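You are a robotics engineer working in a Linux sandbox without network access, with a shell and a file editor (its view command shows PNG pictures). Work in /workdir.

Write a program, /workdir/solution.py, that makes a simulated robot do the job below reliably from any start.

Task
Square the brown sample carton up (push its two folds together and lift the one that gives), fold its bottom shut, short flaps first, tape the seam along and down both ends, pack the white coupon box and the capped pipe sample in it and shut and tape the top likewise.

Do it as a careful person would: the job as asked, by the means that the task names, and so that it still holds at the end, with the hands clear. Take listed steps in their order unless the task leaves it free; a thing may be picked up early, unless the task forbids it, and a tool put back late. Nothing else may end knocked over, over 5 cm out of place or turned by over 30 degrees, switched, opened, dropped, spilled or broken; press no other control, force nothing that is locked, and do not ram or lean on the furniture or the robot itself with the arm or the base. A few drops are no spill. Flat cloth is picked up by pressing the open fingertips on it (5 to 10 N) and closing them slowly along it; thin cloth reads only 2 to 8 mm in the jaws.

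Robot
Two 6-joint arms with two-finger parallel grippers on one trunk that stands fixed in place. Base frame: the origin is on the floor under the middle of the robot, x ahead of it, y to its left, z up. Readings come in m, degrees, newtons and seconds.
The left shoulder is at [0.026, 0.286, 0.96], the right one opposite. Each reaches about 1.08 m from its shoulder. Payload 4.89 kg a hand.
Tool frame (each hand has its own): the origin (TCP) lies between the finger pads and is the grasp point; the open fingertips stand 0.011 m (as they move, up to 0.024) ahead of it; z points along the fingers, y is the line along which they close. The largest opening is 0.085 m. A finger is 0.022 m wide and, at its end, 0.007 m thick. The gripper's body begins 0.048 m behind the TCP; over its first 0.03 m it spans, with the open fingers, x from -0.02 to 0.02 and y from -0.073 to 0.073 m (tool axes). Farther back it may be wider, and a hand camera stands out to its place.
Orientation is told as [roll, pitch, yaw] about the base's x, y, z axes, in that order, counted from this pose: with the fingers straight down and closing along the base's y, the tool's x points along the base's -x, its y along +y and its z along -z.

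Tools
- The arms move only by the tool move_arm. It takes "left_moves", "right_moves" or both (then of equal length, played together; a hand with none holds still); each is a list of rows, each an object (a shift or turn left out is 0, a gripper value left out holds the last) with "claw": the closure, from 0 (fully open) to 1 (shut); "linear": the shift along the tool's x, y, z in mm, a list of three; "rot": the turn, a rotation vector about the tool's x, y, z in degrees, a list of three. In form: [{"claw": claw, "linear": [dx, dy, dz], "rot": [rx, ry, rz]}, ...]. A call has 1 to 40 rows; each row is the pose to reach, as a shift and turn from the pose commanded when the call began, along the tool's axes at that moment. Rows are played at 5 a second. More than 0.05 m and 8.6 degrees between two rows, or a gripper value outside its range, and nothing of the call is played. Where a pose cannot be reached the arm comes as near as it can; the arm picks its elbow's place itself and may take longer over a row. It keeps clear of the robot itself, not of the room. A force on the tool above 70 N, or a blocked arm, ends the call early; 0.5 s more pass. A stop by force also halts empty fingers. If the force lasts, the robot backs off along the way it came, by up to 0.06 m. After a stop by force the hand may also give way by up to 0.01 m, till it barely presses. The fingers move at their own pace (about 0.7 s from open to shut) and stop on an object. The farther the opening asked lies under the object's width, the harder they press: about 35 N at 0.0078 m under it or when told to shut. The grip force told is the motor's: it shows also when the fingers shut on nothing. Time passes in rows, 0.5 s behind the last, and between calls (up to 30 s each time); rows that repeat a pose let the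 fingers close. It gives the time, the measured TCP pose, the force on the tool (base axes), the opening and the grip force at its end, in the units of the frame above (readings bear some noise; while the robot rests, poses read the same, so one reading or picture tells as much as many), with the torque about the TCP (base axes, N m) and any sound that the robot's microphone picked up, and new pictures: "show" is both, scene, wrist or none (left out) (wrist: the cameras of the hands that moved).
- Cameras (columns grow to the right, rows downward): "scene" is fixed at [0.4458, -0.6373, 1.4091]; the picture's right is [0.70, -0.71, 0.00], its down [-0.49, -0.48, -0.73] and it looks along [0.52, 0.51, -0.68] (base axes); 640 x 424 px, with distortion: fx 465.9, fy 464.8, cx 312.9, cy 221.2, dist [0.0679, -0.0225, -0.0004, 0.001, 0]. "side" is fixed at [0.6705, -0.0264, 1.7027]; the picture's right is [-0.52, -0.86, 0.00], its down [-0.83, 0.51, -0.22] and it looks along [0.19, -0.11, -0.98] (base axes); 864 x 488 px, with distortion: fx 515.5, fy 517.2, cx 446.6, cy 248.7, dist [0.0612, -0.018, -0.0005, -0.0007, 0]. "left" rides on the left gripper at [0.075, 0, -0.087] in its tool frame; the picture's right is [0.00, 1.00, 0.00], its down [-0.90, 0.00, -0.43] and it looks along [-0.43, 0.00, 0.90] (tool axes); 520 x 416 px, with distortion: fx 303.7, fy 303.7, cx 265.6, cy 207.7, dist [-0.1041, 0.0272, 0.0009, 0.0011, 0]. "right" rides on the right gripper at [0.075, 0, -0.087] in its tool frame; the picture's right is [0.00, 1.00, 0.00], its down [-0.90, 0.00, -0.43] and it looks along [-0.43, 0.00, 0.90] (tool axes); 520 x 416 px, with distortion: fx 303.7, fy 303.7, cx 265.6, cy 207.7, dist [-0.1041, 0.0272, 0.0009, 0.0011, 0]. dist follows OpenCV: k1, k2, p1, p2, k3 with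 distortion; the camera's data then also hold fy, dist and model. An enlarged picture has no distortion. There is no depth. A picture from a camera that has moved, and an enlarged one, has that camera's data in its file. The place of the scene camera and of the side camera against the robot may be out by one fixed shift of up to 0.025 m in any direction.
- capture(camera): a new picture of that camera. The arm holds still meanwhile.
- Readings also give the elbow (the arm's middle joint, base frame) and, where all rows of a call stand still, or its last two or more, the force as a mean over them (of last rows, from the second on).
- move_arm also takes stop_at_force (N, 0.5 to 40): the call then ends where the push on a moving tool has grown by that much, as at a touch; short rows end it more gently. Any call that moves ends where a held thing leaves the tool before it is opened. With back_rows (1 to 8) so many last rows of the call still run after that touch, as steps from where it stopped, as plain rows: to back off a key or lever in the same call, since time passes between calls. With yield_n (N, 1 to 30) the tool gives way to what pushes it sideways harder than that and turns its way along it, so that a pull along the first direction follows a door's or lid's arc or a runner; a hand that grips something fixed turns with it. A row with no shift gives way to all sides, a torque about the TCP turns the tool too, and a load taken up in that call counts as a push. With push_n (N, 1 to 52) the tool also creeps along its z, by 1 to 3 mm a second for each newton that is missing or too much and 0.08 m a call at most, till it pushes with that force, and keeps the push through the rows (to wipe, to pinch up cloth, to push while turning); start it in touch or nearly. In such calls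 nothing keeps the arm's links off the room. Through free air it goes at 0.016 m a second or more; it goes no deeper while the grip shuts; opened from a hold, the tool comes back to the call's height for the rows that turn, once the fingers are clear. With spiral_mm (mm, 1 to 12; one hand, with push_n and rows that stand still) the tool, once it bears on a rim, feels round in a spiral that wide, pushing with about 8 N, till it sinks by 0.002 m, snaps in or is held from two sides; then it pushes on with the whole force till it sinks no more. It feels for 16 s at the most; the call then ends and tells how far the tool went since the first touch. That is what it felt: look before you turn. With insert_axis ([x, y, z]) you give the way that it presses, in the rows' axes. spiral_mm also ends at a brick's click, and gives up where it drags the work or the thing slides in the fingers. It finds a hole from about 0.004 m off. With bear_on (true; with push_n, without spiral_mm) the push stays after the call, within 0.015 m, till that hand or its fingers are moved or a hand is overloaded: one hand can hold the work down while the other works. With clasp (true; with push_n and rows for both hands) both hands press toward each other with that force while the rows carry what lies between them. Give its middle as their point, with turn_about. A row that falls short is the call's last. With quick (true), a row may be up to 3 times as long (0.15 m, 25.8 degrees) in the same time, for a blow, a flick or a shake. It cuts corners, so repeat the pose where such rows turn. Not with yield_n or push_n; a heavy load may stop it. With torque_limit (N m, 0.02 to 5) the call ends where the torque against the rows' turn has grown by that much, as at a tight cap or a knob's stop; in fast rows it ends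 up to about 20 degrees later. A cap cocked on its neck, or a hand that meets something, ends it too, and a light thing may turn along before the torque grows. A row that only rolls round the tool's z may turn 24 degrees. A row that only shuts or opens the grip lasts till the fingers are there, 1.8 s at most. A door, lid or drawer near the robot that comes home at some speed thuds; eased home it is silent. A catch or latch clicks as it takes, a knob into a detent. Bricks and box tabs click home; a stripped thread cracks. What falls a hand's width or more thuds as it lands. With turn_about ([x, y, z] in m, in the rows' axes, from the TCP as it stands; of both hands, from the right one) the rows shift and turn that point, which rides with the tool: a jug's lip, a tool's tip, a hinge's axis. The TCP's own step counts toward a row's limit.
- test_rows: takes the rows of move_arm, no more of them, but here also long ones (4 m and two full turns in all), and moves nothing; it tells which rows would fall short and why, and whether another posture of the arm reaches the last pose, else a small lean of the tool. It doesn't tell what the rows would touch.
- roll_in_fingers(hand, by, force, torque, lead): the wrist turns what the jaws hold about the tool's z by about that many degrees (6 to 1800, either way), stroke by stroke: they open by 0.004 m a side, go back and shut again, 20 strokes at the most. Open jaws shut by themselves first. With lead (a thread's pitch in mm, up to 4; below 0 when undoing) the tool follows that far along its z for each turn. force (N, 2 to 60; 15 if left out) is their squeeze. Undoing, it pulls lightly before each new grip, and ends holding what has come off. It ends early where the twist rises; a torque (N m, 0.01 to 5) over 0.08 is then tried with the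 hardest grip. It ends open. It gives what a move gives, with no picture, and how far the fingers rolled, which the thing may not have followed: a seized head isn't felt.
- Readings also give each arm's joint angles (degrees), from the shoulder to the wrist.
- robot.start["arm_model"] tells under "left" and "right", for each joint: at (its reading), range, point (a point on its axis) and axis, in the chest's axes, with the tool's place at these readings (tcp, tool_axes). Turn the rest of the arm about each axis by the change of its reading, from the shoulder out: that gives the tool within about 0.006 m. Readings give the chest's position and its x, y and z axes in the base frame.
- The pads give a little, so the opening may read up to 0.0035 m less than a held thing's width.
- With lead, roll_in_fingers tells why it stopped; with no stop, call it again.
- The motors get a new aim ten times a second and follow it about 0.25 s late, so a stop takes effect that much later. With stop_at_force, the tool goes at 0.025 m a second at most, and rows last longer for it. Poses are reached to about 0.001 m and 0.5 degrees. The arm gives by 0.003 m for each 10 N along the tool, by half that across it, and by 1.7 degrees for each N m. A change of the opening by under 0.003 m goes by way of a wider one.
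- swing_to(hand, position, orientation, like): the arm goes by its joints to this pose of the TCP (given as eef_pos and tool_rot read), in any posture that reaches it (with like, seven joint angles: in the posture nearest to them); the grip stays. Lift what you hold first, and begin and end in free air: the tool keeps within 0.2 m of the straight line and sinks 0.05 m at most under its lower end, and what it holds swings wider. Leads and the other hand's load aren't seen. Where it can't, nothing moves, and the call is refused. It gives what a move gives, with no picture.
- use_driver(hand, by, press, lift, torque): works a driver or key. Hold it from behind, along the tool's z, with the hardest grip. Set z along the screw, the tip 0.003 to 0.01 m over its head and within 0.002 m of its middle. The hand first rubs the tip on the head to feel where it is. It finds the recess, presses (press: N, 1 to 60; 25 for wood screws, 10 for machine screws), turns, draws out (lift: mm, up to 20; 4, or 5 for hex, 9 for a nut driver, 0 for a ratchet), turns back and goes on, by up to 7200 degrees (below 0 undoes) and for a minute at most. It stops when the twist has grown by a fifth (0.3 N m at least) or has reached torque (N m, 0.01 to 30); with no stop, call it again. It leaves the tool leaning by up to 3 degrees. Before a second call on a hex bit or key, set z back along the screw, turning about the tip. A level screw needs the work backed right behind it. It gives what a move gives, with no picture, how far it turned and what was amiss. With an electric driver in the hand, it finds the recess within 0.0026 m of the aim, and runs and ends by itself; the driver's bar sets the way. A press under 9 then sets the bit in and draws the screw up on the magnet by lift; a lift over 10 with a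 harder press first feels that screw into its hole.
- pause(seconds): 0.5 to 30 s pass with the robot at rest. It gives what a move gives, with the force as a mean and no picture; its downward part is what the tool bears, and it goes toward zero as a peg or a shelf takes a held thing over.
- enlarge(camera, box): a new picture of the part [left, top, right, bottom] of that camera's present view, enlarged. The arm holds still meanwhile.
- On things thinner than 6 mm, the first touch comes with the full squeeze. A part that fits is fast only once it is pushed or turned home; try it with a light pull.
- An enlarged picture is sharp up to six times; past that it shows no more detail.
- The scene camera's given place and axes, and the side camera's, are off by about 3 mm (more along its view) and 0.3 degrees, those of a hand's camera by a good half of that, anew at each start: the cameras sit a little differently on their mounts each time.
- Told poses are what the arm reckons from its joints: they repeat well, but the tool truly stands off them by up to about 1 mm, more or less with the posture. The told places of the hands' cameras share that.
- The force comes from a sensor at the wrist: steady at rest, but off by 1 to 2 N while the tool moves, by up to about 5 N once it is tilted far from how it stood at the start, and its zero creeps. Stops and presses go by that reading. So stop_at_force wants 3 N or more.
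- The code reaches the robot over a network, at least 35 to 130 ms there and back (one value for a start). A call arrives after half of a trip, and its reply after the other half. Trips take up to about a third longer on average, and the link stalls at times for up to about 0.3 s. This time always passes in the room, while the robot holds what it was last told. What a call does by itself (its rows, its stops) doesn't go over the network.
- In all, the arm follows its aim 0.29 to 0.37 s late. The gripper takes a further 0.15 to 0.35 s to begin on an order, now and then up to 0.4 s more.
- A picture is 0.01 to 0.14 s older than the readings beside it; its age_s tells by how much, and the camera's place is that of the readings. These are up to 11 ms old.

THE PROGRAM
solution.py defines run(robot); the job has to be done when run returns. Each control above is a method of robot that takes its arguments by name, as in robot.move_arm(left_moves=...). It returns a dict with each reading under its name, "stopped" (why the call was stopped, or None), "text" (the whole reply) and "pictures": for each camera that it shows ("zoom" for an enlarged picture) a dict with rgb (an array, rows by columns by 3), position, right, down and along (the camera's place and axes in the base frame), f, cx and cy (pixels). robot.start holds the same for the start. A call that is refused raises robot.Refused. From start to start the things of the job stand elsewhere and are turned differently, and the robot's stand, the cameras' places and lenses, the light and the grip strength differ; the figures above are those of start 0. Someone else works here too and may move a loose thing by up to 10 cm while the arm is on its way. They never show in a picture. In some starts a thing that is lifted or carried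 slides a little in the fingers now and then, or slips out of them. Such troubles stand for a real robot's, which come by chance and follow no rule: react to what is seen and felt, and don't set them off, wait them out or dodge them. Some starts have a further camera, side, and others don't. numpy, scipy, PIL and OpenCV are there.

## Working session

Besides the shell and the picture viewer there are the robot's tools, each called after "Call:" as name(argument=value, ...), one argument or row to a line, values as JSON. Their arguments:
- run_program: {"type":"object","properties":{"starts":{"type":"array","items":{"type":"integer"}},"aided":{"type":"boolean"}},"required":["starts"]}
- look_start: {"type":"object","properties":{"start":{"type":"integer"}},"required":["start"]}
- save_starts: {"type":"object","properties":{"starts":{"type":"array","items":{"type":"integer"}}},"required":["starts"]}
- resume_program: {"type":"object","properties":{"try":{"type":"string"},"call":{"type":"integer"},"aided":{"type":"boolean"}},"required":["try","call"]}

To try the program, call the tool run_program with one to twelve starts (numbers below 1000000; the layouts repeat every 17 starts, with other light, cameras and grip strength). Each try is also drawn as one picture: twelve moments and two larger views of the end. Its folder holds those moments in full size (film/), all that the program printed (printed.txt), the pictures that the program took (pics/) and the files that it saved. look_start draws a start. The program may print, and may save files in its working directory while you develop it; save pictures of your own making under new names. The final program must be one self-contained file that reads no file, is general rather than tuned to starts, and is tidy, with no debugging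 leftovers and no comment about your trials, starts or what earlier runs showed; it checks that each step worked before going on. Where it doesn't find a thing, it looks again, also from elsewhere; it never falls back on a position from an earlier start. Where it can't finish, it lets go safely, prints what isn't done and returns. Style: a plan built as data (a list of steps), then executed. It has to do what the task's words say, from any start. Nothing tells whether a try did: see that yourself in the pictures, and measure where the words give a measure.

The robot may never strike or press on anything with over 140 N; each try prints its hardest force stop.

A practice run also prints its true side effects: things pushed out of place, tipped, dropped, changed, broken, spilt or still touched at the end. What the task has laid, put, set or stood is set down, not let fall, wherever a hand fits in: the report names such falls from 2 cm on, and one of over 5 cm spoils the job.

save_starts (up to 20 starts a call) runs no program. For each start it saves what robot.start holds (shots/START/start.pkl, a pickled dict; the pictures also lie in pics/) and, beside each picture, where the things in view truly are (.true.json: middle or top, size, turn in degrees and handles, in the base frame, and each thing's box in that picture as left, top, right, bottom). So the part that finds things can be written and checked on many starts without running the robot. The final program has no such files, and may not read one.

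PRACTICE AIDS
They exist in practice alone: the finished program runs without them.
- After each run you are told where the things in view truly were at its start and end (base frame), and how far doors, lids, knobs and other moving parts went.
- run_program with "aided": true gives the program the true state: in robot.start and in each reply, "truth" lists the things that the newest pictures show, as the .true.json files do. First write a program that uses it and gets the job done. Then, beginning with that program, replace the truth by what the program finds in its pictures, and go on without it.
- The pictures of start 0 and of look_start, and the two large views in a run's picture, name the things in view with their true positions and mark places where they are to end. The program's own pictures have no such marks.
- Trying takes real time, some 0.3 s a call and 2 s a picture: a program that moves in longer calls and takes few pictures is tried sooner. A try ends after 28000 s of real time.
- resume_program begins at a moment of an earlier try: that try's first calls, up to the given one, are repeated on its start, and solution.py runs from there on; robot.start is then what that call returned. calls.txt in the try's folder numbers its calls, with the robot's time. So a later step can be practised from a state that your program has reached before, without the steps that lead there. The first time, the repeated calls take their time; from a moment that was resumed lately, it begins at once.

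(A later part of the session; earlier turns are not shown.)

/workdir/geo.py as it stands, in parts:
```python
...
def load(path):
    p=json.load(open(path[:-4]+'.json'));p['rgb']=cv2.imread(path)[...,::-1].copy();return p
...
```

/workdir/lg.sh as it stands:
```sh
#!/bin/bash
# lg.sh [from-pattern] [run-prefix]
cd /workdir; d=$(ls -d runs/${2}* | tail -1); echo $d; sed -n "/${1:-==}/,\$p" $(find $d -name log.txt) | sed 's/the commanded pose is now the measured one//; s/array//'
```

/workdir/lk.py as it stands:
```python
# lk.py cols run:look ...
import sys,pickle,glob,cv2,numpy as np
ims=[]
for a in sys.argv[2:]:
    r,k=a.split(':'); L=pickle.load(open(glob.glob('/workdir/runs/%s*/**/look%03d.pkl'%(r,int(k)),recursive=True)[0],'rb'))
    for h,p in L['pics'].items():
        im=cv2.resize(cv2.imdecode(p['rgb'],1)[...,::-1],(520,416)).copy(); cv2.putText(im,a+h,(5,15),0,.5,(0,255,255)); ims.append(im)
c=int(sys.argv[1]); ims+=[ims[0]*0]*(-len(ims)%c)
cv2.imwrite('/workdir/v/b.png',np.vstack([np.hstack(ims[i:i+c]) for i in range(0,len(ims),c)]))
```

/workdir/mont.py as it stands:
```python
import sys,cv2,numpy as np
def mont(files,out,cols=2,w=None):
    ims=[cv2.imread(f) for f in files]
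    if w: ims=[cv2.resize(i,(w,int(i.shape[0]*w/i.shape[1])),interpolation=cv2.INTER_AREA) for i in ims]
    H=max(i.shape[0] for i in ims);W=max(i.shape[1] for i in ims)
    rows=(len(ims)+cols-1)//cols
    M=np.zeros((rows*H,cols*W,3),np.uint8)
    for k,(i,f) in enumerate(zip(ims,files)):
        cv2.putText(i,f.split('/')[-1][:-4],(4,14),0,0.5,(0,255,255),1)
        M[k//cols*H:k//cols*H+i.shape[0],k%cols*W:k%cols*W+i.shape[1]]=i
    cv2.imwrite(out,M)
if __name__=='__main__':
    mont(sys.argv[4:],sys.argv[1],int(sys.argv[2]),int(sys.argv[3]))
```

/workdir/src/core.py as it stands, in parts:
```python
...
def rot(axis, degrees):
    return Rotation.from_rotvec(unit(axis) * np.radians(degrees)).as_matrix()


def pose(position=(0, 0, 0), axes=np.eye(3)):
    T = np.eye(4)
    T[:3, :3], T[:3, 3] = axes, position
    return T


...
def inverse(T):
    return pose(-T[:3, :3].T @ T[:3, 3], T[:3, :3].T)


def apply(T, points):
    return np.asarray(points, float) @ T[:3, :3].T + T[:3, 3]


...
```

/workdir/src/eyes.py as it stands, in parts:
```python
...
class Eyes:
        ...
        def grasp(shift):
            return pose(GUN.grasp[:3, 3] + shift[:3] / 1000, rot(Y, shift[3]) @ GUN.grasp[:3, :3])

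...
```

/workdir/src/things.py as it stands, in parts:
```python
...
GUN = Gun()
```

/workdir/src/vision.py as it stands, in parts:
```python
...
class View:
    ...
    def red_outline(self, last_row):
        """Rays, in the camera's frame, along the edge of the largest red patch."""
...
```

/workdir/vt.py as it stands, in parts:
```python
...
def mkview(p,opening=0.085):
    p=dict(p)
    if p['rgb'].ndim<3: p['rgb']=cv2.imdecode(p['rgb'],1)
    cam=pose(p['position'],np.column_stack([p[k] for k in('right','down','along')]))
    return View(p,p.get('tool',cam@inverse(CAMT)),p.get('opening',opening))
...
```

```bash
cd /workdir && ./lg.sh '== 19' 032_start1 | cut -c1-260 | head -60
```

```text
runs/032_start1
== 19 take the tape gun for the top @239
#240  R[698,-510,990] F[0.3,0.0,0.0] o85.2 W=89.5 bt=47 ft=47 lt=87 rt=87 C[737,26,792] y1 t90
  look35 tape gun [ 0.7915 -0.5123  1.4942] [0.63] err (([-0.5, -2.3]), 1.0) 3.5s
#242  R[828,-512,831] F[0.5,0.0,0.5] o59.3 W=89.5 bt=47 ft=47 lt=87 rt=87 C[737,26,792] y1 t90
  look36 tape gun [ 0.7916 -0.5111  0.5977] [0.36] err (([-0.4, -1.1]), 1.0) 2.2s
#244  R[827,-512,771] F[0.8,0.1,0.5] o59.3 W=89.5 bt=47 ft=47 lt=87 rt=87 C[737,26,792] y1 t90
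#245  R[827,-512,771] F[0.5,0.5,0.6] o22.1 W=89.5 bt=47 ft=47 lt=87 rt=87 C[737,26,792] y1 t90
#246  R[827,-511,1020] F[0.5,0.3,-3.9] o26.9 W=89.5 bt=47 ft=47 lt=87 rt=87 C[737,26,792] y1 t90
== 20 tape the top @246
#247  R[793,-252,1117] F[-0.2,0.8,1.6] o25.9 W=89.5 bb=90 bt=47 fb=90 ft=47 lb=90 lt=87 rt=87 C[737,26,792] y1 t90
  look37 carton [ 0.733  -0.05    1.1085] [0.17] 90.0 (90.0, 90.0) (90.0, 50.0) err (([-5.5,  0.8,  0.3]), 1.0, 90) 3.6s
#250  L[684,-55,940] F[0.9,1.0,-1.8] o85.2 W=89.5 bb=90 bt=47 fb=90 ft=47 lb=90 lt=87 rt=87 C[737,26,792] y1 t90
#251  L[684,-56,859] F[0.3,-0.3,9.1] o86.4 W=89.5 bb=90 bt=88 fb=90 ft=89 lb=90 lt=90 rt=90 C[737,26,792] y1 t90
#252  L[685,-55,857] F[1.4,-0.4,17.6] o86.4 W=89.5 bb=90 bt=90 fb=90 ft=90 lb=90 lt=90 rt=90 C[737,26,792] y1 t90
#253  L[684,-56,857] F[0.5,2.2,21.7] o86.4 W=89.5 bb=90 bt=90 fb=90 ft=90 lb=90 lt=90 rt=90 C[737,26,792] y1 t90
#254  L[685,-55,857] F[0.1,-0.8,21.4] o86.4 R[884,-50,1097] F[-0.5,0.9,1.8] o25.7 W=89.5 bb=90 bt=90 fb=90 ft=90 lb=90 lt=90 rt=90 C[737,26,792] y1 t90
  look38 held [-55.6   4.6 -21.  144.9] cost 1.10 err [  5.9 -43.2]
#256  L[685,-55,857] F[0.3,-0.9,21.8] o86.4 R[881,-46,1086] F[-1.8,1.9,5.4] o24.7 | right hand out of reach, approached as far as the arm can: row 5 (row 5: the arm can't take that pose from this posture; short by 0.002 m and 6.0 degrees) W=89.4 bb=90 bt=90 fb
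FAILED Traceback (most recent call last):
  File "solution.py", line 1088, in run
    try: step(job,*args)
         ~~~~^^^^^^^^^^^
  File "solution.py", line 937, in tape
    arms.go({RIGHT: gun(wall + 0.015, -0.055, 8)}, speed=0.12, hold=4)
    ~~~~~~~^^^^^^^^^^^^^^^^^^^^^^^^^^^^^^^^^^^^^^^^^^^^^^^^^^^^^^^^^^^
  File "solution.py", line 163, in go
    raise Failed("a move ended early: " + stop)
<run_path>.Failed: a move ended early: the pose is out of reach
```

```bash
cd /workdir && grep -n "held" runs/032_start1*/*/log.txt runs/032_start1*/log.txt 2>/dev/null | cut -c1-200; python3 lk.py 3 032_start1:36 032_start1:37 032_start1:38 032_start1:18 032_start1:19; ls runs/032_start1* runs/032_start1*/film
```

```text
runs/032_start1/log.txt:79:#78  L[733,-11,958] F[1.8,2.4,0.4] o59.5 R[732,-88,958] F[-0.3,-1.5,5.8] o50.4 | stopped in row 8 (right hand): the held thing left the tool; the commanded pose is now the m
runs/032_start1/log.txt:99:  look18 held [ 1.3  2.1 -0.1 -8.3] cost 0.23 err [3.  0.1]
runs/032_start1/log.txt:146:  look19 held [ 0.6  1.2  0.  -7.1] cost 0.28 err [3.2 0.2]
runs/032_start1/log.txt:149:  look20 held [ -5.8   1.7   3.9 -11.8] cost 0.25 err [3.8 7.6]
runs/032_start1/log.txt:172:#170  L[736,56,808] F[0.9,0.7,-1.1] o55.2 R[738,-154,809] F[-0.6,0.8,6.4] o55.2 | stopped in row 4 (right hand): the held thing left the tool; the commanded pose is now the
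runs/032_start1/log.txt:255:  look38 held [-55.6   4.6 -21.  144.9] cost 1.10 err [  5.9 -43.2]
runs/032_start1:
calls.txt
film
film.png
log.txt
look001.pkl
look002.pkl
look003.pkl
look004.pkl
look005.pkl
look006.pkl
look007.pkl
look008.pkl
look009.pkl
look010.pkl
look011.pkl
look012.pkl
look013.pkl
look014.pkl
look015.pkl
look016.pkl
look017.pkl
look018.pkl
look019.pkl
look020.pkl
look021.pkl
look022.pkl
look023.pkl
look024.pkl
look025.pkl
look026.pkl
look027.pkl
look028.pkl
look029.pkl
look030.pkl
look031.pkl
look032.pkl
look033.pkl
look034.pkl
look035.pkl
look036.pkl
look037.pkl
look038.pkl
pics
printed.txt
solution.py
state00.pkl
state01.pkl
state02.pkl
state03.pkl
state04.pkl
state05.pkl
state06.pkl
state07.pkl
state08.pkl
state09.pkl
state10.pkl
state11.pkl
state12.pkl
state13.pkl
state14.pkl
state15.pkl
state16.pkl
state17.pkl
state18.pkl
state19.pkl
state20.pkl

runs/032_start1/film:
00_0s.png
01_24s.png
02_49s.png
03_82s.png
04_108s.png
05_144s.png
06_187s.png
07_237s.png
08_296s.png
09_397s.png
10_491s.png
11_604s.png
```

View /workdir/v/b.png

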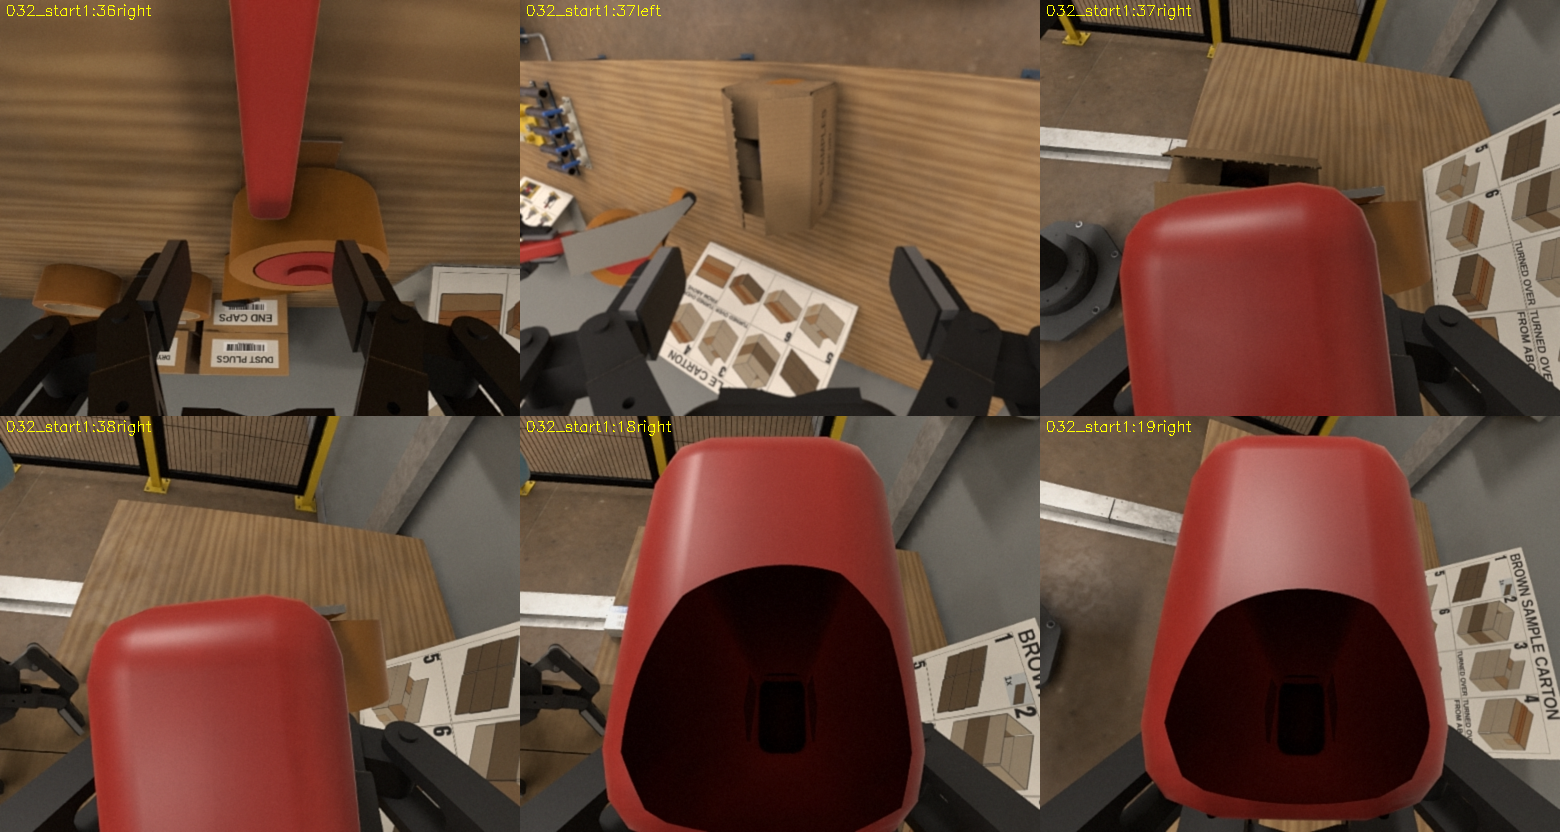

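```bash
cd /workdir && cat > /tmp/a.py <<'E'
exec(open('/workdir/vt.py').read())
for k in (18,19,20,37,38):
    L=pickle.load(open('runs/032_start1/look%03d.pkl'%k,'rb')); t=L['truth']['red tape gun']; T=L['tools']['right']
    G=GUN.grasp@inverse(T)
    print(k,(apply(G,t['handles'][0])*1000).round(1),(apply(G,t['centre'])*1000).round(1),t['yaw'],t['tilt'])
print(t)
for s in range(17):
    f=sorted(glob.glob('shots/%d/pics/*.true.json'%s)); th={}
    for g in f:
        j=json.load(open(g)); j=j['things'] if isinstance(j,dict) else j
        th.update({t['name']:t for t in j})
    o=[]
    for n in('white coupon box','capped pipe sample'):
        c=th[n]['centre']; d=np.array(c[:2])-(0.06,.42)
        o.append('%.2f %.2f y%4d d%.2f dir%4d dR%.2f'%(c[0],c[1],th[n].get('yaw',0),np.hypot(*d),np.degrees(np.arctan2(d[1],d[0])),np.hypot(c[0]-.06,c[1]+.42)))
    c=th['brown sample carton']; g=th['red tape gun']
    print(s,' | '.join(o),'| C',np.round(c['centre'][:2],2),c['yaw'],'G',np.round(g['handles'][0][:2],2),g['yaw'])
print(list(th))
E
python3 /tmp/a.py; cat kin.py
```

```text
18 [ 2.2 -0.  36.1] [94.7 17.8 21.8] 47.0 99
19 [ 3.   0.4 34.8] [96.2 17.1 22.6] -2.0 90
20 [ 9.9 -0.3 34.1] [101.9  17.4  16.4] 1.0 4
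37 [ 6.  -1.  35.4] [89.2 18.3 -6.6] 72.0 113
38 [ 6.4 -0.8 35.4] [89.9 18.2 -6.2] 72.0 113
{'name': 'red tape gun', 'centre': [0.909, -0.013, 1.045], 'size': [0.307, 0.125, 0.058], 'yaw': 72.0, 'tilt': 113, 'foot_top_z': [0.883, 1.206], 'handles': [[0.879, -0.055, 1.125]]}
import pickle,numpy as np
exec(open('/workdir/src/core.py').read())
np.set_printoptions(precision=3,suppress=True,linewidth=160)
S=pickle.load(open('/workdir/shots/0/start.pkl','rb'))
def fk(h,q,full=False):
    m=S['arm_model'][h];T=pose([0,0,0.96]);J=[];P=[]
    for i in (0,1,3,4,5,6):
        P.append(apply(T,m['point'][i]));J.append(T[:3,:3]@m['axis'][i])
        T=T@pose(m["point"][i],rot(m["axis"][i],q[len(P)-1]-m["at"][i]))@pose(-np.array(m["point"][i]))
    u,_,v=np.linalg.svd(np.array(m['tool_axes']).T)
    T=T@pose(m['tcp'],u@v)
    if full: return T,np.array([np.r_[np.cross(a,T[:3,3]-p),a] for a,p in zip(J,P)]).T,np.array(P)
    return T
def q0(h): return np.array(S['arm_model'][h]['at'])[[0,1,3,4,5,6]]
LIM=np.array(S['arm_model']['left']['range'])[[0,1,3,4,5,6]]
def ik(h,T,q):
    q=q.copy()
    for it in range(30):
        F,J,P=fk(h,q,True)
        e=np.r_[T[:3,3]-F[:3,3],F[:3,:3]@np.radians(turn_between(F,T))]
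        if np.linalg.norm(e)<2e-4: break
        d=J.T@np.linalg.solve(J@J.T+1e-5*np.eye(6),e)
        d*=min(1,0.3/np.abs(d).max())
        q=np.clip(q+np.degrees(d),LIM[:,0],LIM[:,1])
    return q,np.linalg.norm(e),P
def track(h,Ts,q=None,v=True):
    q=q0(h) if q is None else q;A=fk(h,q)
    for T in Ts:
        n=int(max(np.linalg.norm(T[:3,3]-A[:3,3])/0.04,np.linalg.norm(turn_between(A,T))/8))+1;w=0;mj=0
        for i in range(n):
            qq,e,P=ik(h,blend(A,T,(i+1)/n),q);w=max(w,e);mj=max(mj,abs(qq-q).max());q=qq
        A=T
        if v: print(h,T[:3,3],'q',q.round(0),'err %.3f/%.3f step %d'%(e,w,mj),'w1',P[3],'w2',P[4])
    return qTraceback (most recent call last):
  File "/tmp/a.py", line 16, in <module>
    c=th['brown sample carton']; g=th['red tape gun']
                                   ~~^^^^^^^^^^^^^^^^
KeyError: 'red tape gun'
```

```bash
cd /workdir; sed -i "s/g=th\['red tape gun'\]/g=th.get('red tape gun',dict(handles=[[0,0]],yaw=0))/; /^for k in (18/,/^print(t)/d" /tmp/a.py; python3 /tmp/a.py; python3 -c "
import pickle;S=pickle.load(open('shots/0/start.pkl','rb'));print(S['arm_model']['left'])"
```

```text
0 0.89 0.08 y-154 d0.89 dir -22 dR0.97 | 0.86 0.17 y   8 d0.84 dir -17 dR1.00 | C [ 0.81 -0.15] -80.0 G [0 0] 0
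1 0.66 0.09 y -53 d0.69 dir -28 dR0.79 | 0.79 0.22 y-123 d0.76 dir -15 dR0.97 | C [ 0.8  -0.14] -76.0 G [0 0] 0
2 0.81 0.19 y-103 d0.78 dir -16 dR0.97 | 0.73 0.25 y 161 d0.69 dir -14 dR0.95 | C [0.78 0.  ] -99.0 G [ 0.74 -0.47] 10.0
3 0.84 -0.06 y  67 d0.92 dir -31 dR0.86 | 0.65 -0.10 y-170 d0.78 dir -41 dR0.67 | C [ 0.7  -0.29] -73.0 G [0 0] 0
4 1.00 0.25 y -28 d0.95 dir -10 dR1.15 | 0.81 0.23 y -21 d0.78 dir -14 dR1.00 | C [ 0.86 -0.06] -83.0 G [0 0] 0
5 0.89 0.12 y-102 d0.88 dir -19 dR0.99 | 0.74 0.19 y -25 d0.72 dir -18 dR0.91 | C [ 0.76 -0.08] -55.0 G [ 0.8  -0.52] 26.0
6 0.94 0.06 y -16 d0.95 dir -22 dR1.00 | 0.78 0.18 y -20 d0.76 dir -18 dR0.94 | C [ 0.81 -0.13] -117.0 G [ 0.73 -0.62] 17.0
7 0.87 0.03 y-179 d0.90 dir -26 dR0.92 | 0.69 0.10 y-112 d0.71 dir -27 dR0.82 | C [ 0.8  -0.14] -80.0 G [0 0] 0
8 0.69 0.12 y-117 d0.70 dir -25 dR0.83 | 0.91 0.10 y  90 d0.91 dir -20 dR1.00 | C [ 0.78 -0.09] -112.0 G [ 0.76 -0.49] 26.0
9 0.79 0.05 y-173 d0.82 dir -27 dR0.86 | 0.80 0.13 y -56 d0.80 dir -21 dR0.92 | C [ 0.85 -0.16] -103.0 G [0 0] 0
10 0.67 0.03 y -72 d0.72 dir -32 dR0.76 | 0.76 0.20 y -94 d0.74 dir -17 dR0.94 | C [ 0.75 -0.2 ] -102.0 G [0 0] 0
{'at': [14.14, 14.83, 0.0, 82.1, 97.08, 90.09, 14.03], 'range': [[-170.0, 170.0], [-95.0, 112.0], [0.0, 0.0], [2.0, 164.0], [-66.0, 273.0], [-170.0, 170.0], [-175.0, 175.0]], 'point': [[0.06, 0.42, 0.0], [0.0263, 0.2862, 0.0], [0.0263, 0.2862, 0.0], [0.1638, 0.3866, 0.4108], [0.5411, 0.2916, 0.3636], [0.5101, 0.1684, 0.3636], [0.6074, 0.1441, 0.2638]], 'axis': [[0.0, 0.0, -1.0], [0.2443, 0.9697, 0.0], [0.0, 0.0, 0.0], [0.2443, 0.9697, 0.0], [-0.2443, -0.9697, 0.0], [0.9697, -0.2443, 0.0026], [-0.003, -0.001, 1.0]], 'slides': [False, False, False, False, False, False, False], 'tcp': [0.6078, 0.1442, 0.1218], 'tool_axes': [[-1.0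, 0.0019, -0.003], [0.0019, 1.0, 0.001], [0.003, 0.001, -1.0]]}Traceback (most recent call last):
  File "/tmp/a.py", line 11, in <module>
    c=th['brown sample carton']; g=th.get('red tape gun',dict(handles=[[0,0]],yaw=0))
      ~~^^^^^^^^^^^^^^^^^^^^^^^
KeyError: 'brown sample carton'
```

```bash
cd /workdir && sed -i "s/c=th\['brown sample carton'\]/c=th.get('brown sample carton',dict(centre=[0,0],yaw=0))/; s/range(17)/range(11,17)/" /tmp/a.py; python3 /tmp/a.py; python3 mont.py v/a.png 5 380 $(for s in $(seq 0 16); do ls shots/$s/pics/*scene.png; done)
```

```text
11 0.88 0.11 y  18 d0.88 dir -20 dR0.98 | 0.85 -0.01 y -84 d0.90 dir -28 dR0.89 | C [0 0] 0 G [ 0.74 -0.62] 10.0
12 0.85 0.14 y-101 d0.84 dir -19 dR0.97 | 0.73 0.13 y -92 d0.73 dir -23 dR0.87 | C [ 0.81 -0.1 ] -108.0 G [ 0.73 -0.49] -1.0
13 0.75 0.14 y -20 d0.75 dir -21 dR0.89 | 0.77 0.31 y-158 d0.72 dir  -8 dR1.02 | C [ 0.8  -0.06] -61.0 G [ 0.79 -0.45] 3.0
14 0.95 0.24 y  60 d0.90 dir -11 dR1.11 | 0.80 0.25 y 120 d0.76 dir -13 dR1.00 | C [0.82 0.07] -84.0 G [ 0.74 -0.34] 11.0
15 0.80 0.16 y  93 d0.78 dir -19 dR0.94 | 0.66 0.13 y-108 d0.67 dir -26 dR0.81 | C [ 0.77 -0.01] -89.0 G [ 0.7  -0.47] 6.0
16 0.81 0.24 y  10 d0.77 dir -13 dR1.00 | 0.71 0.24 y -34 d0.67 dir -15 dR0.92 | C [0.76 0.06] -68.0 G [0 0] 0
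['brown sample carton', 'white coupon box', 'brown sample carton inside', 'capped pipe sample', 'brown sample carton back bottom flap', 'brown sample carton front bottom flap', 'brown sample carton left bottom flap', 'brown sample carton right bottom flap', 'brown sample carton back wall', 'brown sample carton left wall', 'brown sample carton right wall', 'brown sample carton left top flap']
```

View /workdir/v/a.png

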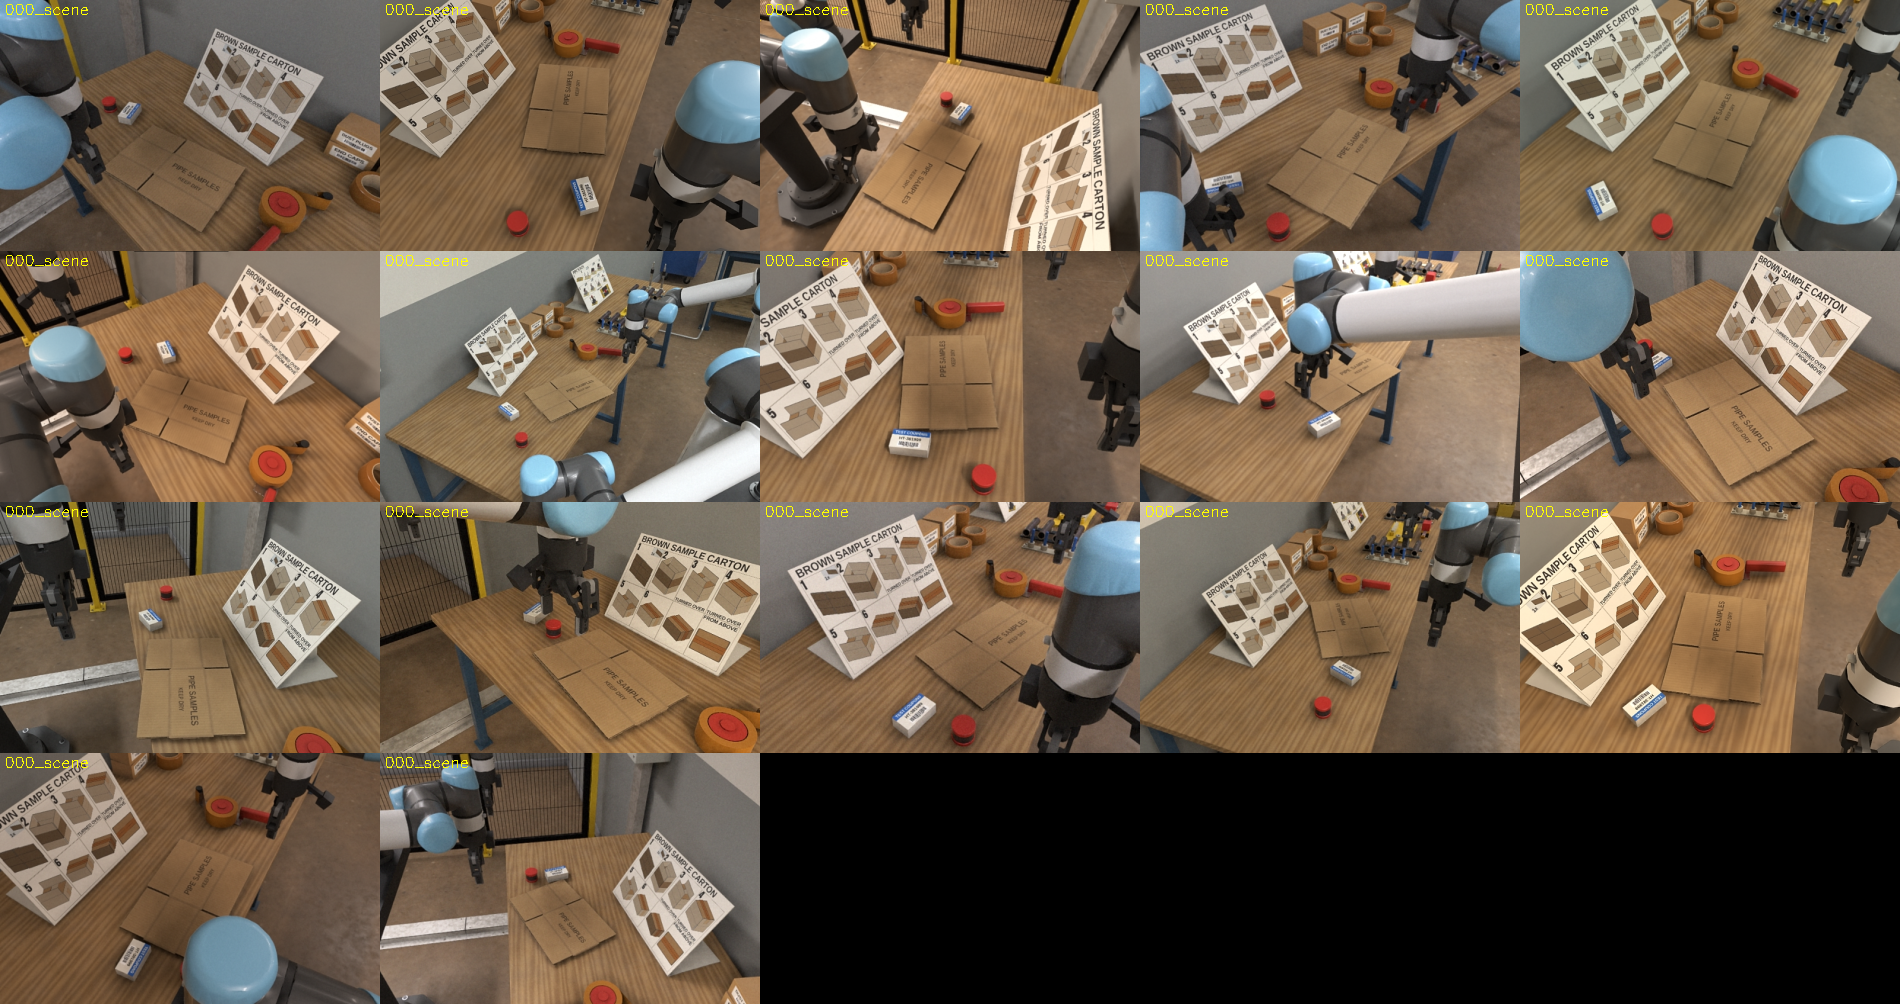

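```bash
cd /workdir && cat > /tmp/h.py <<'E'
exec(open('/workdir/vt.py').read())
for f in sorted(glob.glob('runs/0[23]*/look*.pkl')):
    L=pickle.load(open(f,'rb'))
    if L.get('kind')!='held' or 'right' not in L['pics'] or f<'runs/029': continue
    view=mkview(L['pics']['right']); T=L['tools']['right']; t=L['truth']['red tape gun']
    rays=view.red_outline(300); camera=inverse(T)@view.camera; depths=np.geomspace(0.012,0.2,120)
    def grasp(s): return pose(GUN.grasp[:3,3]+s[:3]/1000,rot(X,s[4])@rot(Y,s[3])@GUN.grasp[:3,:3])
    def misses(s):
        points=apply(grasp(s)@camera,rays[:,None]*depths[:,None])
        beyond=abs(points-GUN.handle)-GUN.handle_half_size+GUN.handle_rounding
        d=np.linalg.norm(np.maximum(beyond,0),axis=2)+np.minimum(beyond.max(axis=2),0)
        return np.r_[((d-GUN.handle_rounding)/depths).min(axis=1)*view.picture['f'],[s[1]*.5]*4,[s[4]*(0.5 if L['pics']['right']['opening']<.0235 else 0)]*10]
    fits=[]
    for p,z in ((0,0),(-10,0),(-20,8),(-30,15)):
        fit=least_squares(misses,[0,0,z,p,0.],loss='soft_l1'); fits.append(least_squares(misses,fit.x,loss='cauchy',f_scale=1.5))
    fit=min(fits,key=lambda f:f.cost)
    G=grasp(fit.x)@inverse(T); h,c=apply(G,t['handles'][0]),apply(G,t['centre'])
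    print(f[5:],'o%.1f'%(L['pics']['right']['opening']*1000),fit.x.round(1),np.round([q.cost/len(rays) for q in fits],2),np.round([h[0]*1000,(h+(c-h)*2.52)[2]*1000-29],1))
E
python3 /tmp/h.py; grep -n "look2[6-9]\|look3[0-2]\|== 1[456]" runs/032_start1/log.txt | cut -c1-150; python3 lk.py 3 032_start1:27 032_start1:30 032_start1:31 032_start1:32
```

```text
032_start1/look018.pkl o22.1 [ 1.3  2.1 -0.2 -8.2  0.2] [0.22 0.22 0.22 0.22] [3. 0.]
032_start1/look019.pkl o22.1 [ 0.6  1.1  0.1 -7.2 -0.5] [0.15 0.15 0.15 0.15] [3.2 0.2]
032_start1/look020.pkl o22.1 [ -5.8   1.7   4.  -11.9  -0.2] [0.25 0.25 0.25 0.25] [3.8 7.9]
032_start1/look038.pkl o25.7 [-55.9   1.1 -20.6 145.7  -6.5] [0.55 0.55 0.55 0.55] [  5.8 -45.1]
186:== 14 pack the coupon box @184
189:  look26 coupon box [0.6544 0.1954 0.    ] [0.58] err (array([-3.6, -0.6]), 0.0) 2.0s
199:  look28 carton [ 0.731 -0.049  0.   ] [0.24] 90.0 (90.0, 90.0) (0.0, 0.0) err (array([-3.8, -2. ,  0.3]), 90.0, 90) 3.5s
200:== 15 pack the pipe sample @199
203:  look29 pipe sample [0.7866 0.2211 0.    ] [0.65] err (array([-5.4, -0.9]), -123.0) 1.4s
213:  look31 carton [ 0.73  -0.049  0.   ] [0.24] 90.0 (90.0, 90.0) (0.0, 0.0) err (array([-3.8, -2. ,  0.3]), 90.0, 90) 3.8s
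214:== 16 fold the top's short flaps @214
221:  look32 carton [ 0.73   -0.049   0.5543] [0.24 0.14 0.18] 90.0 (90.0, 90.0) (90.0, 0.0) err (array([-3.8, -1.7,  0.3]), 90.0, 90) 4.1s
```

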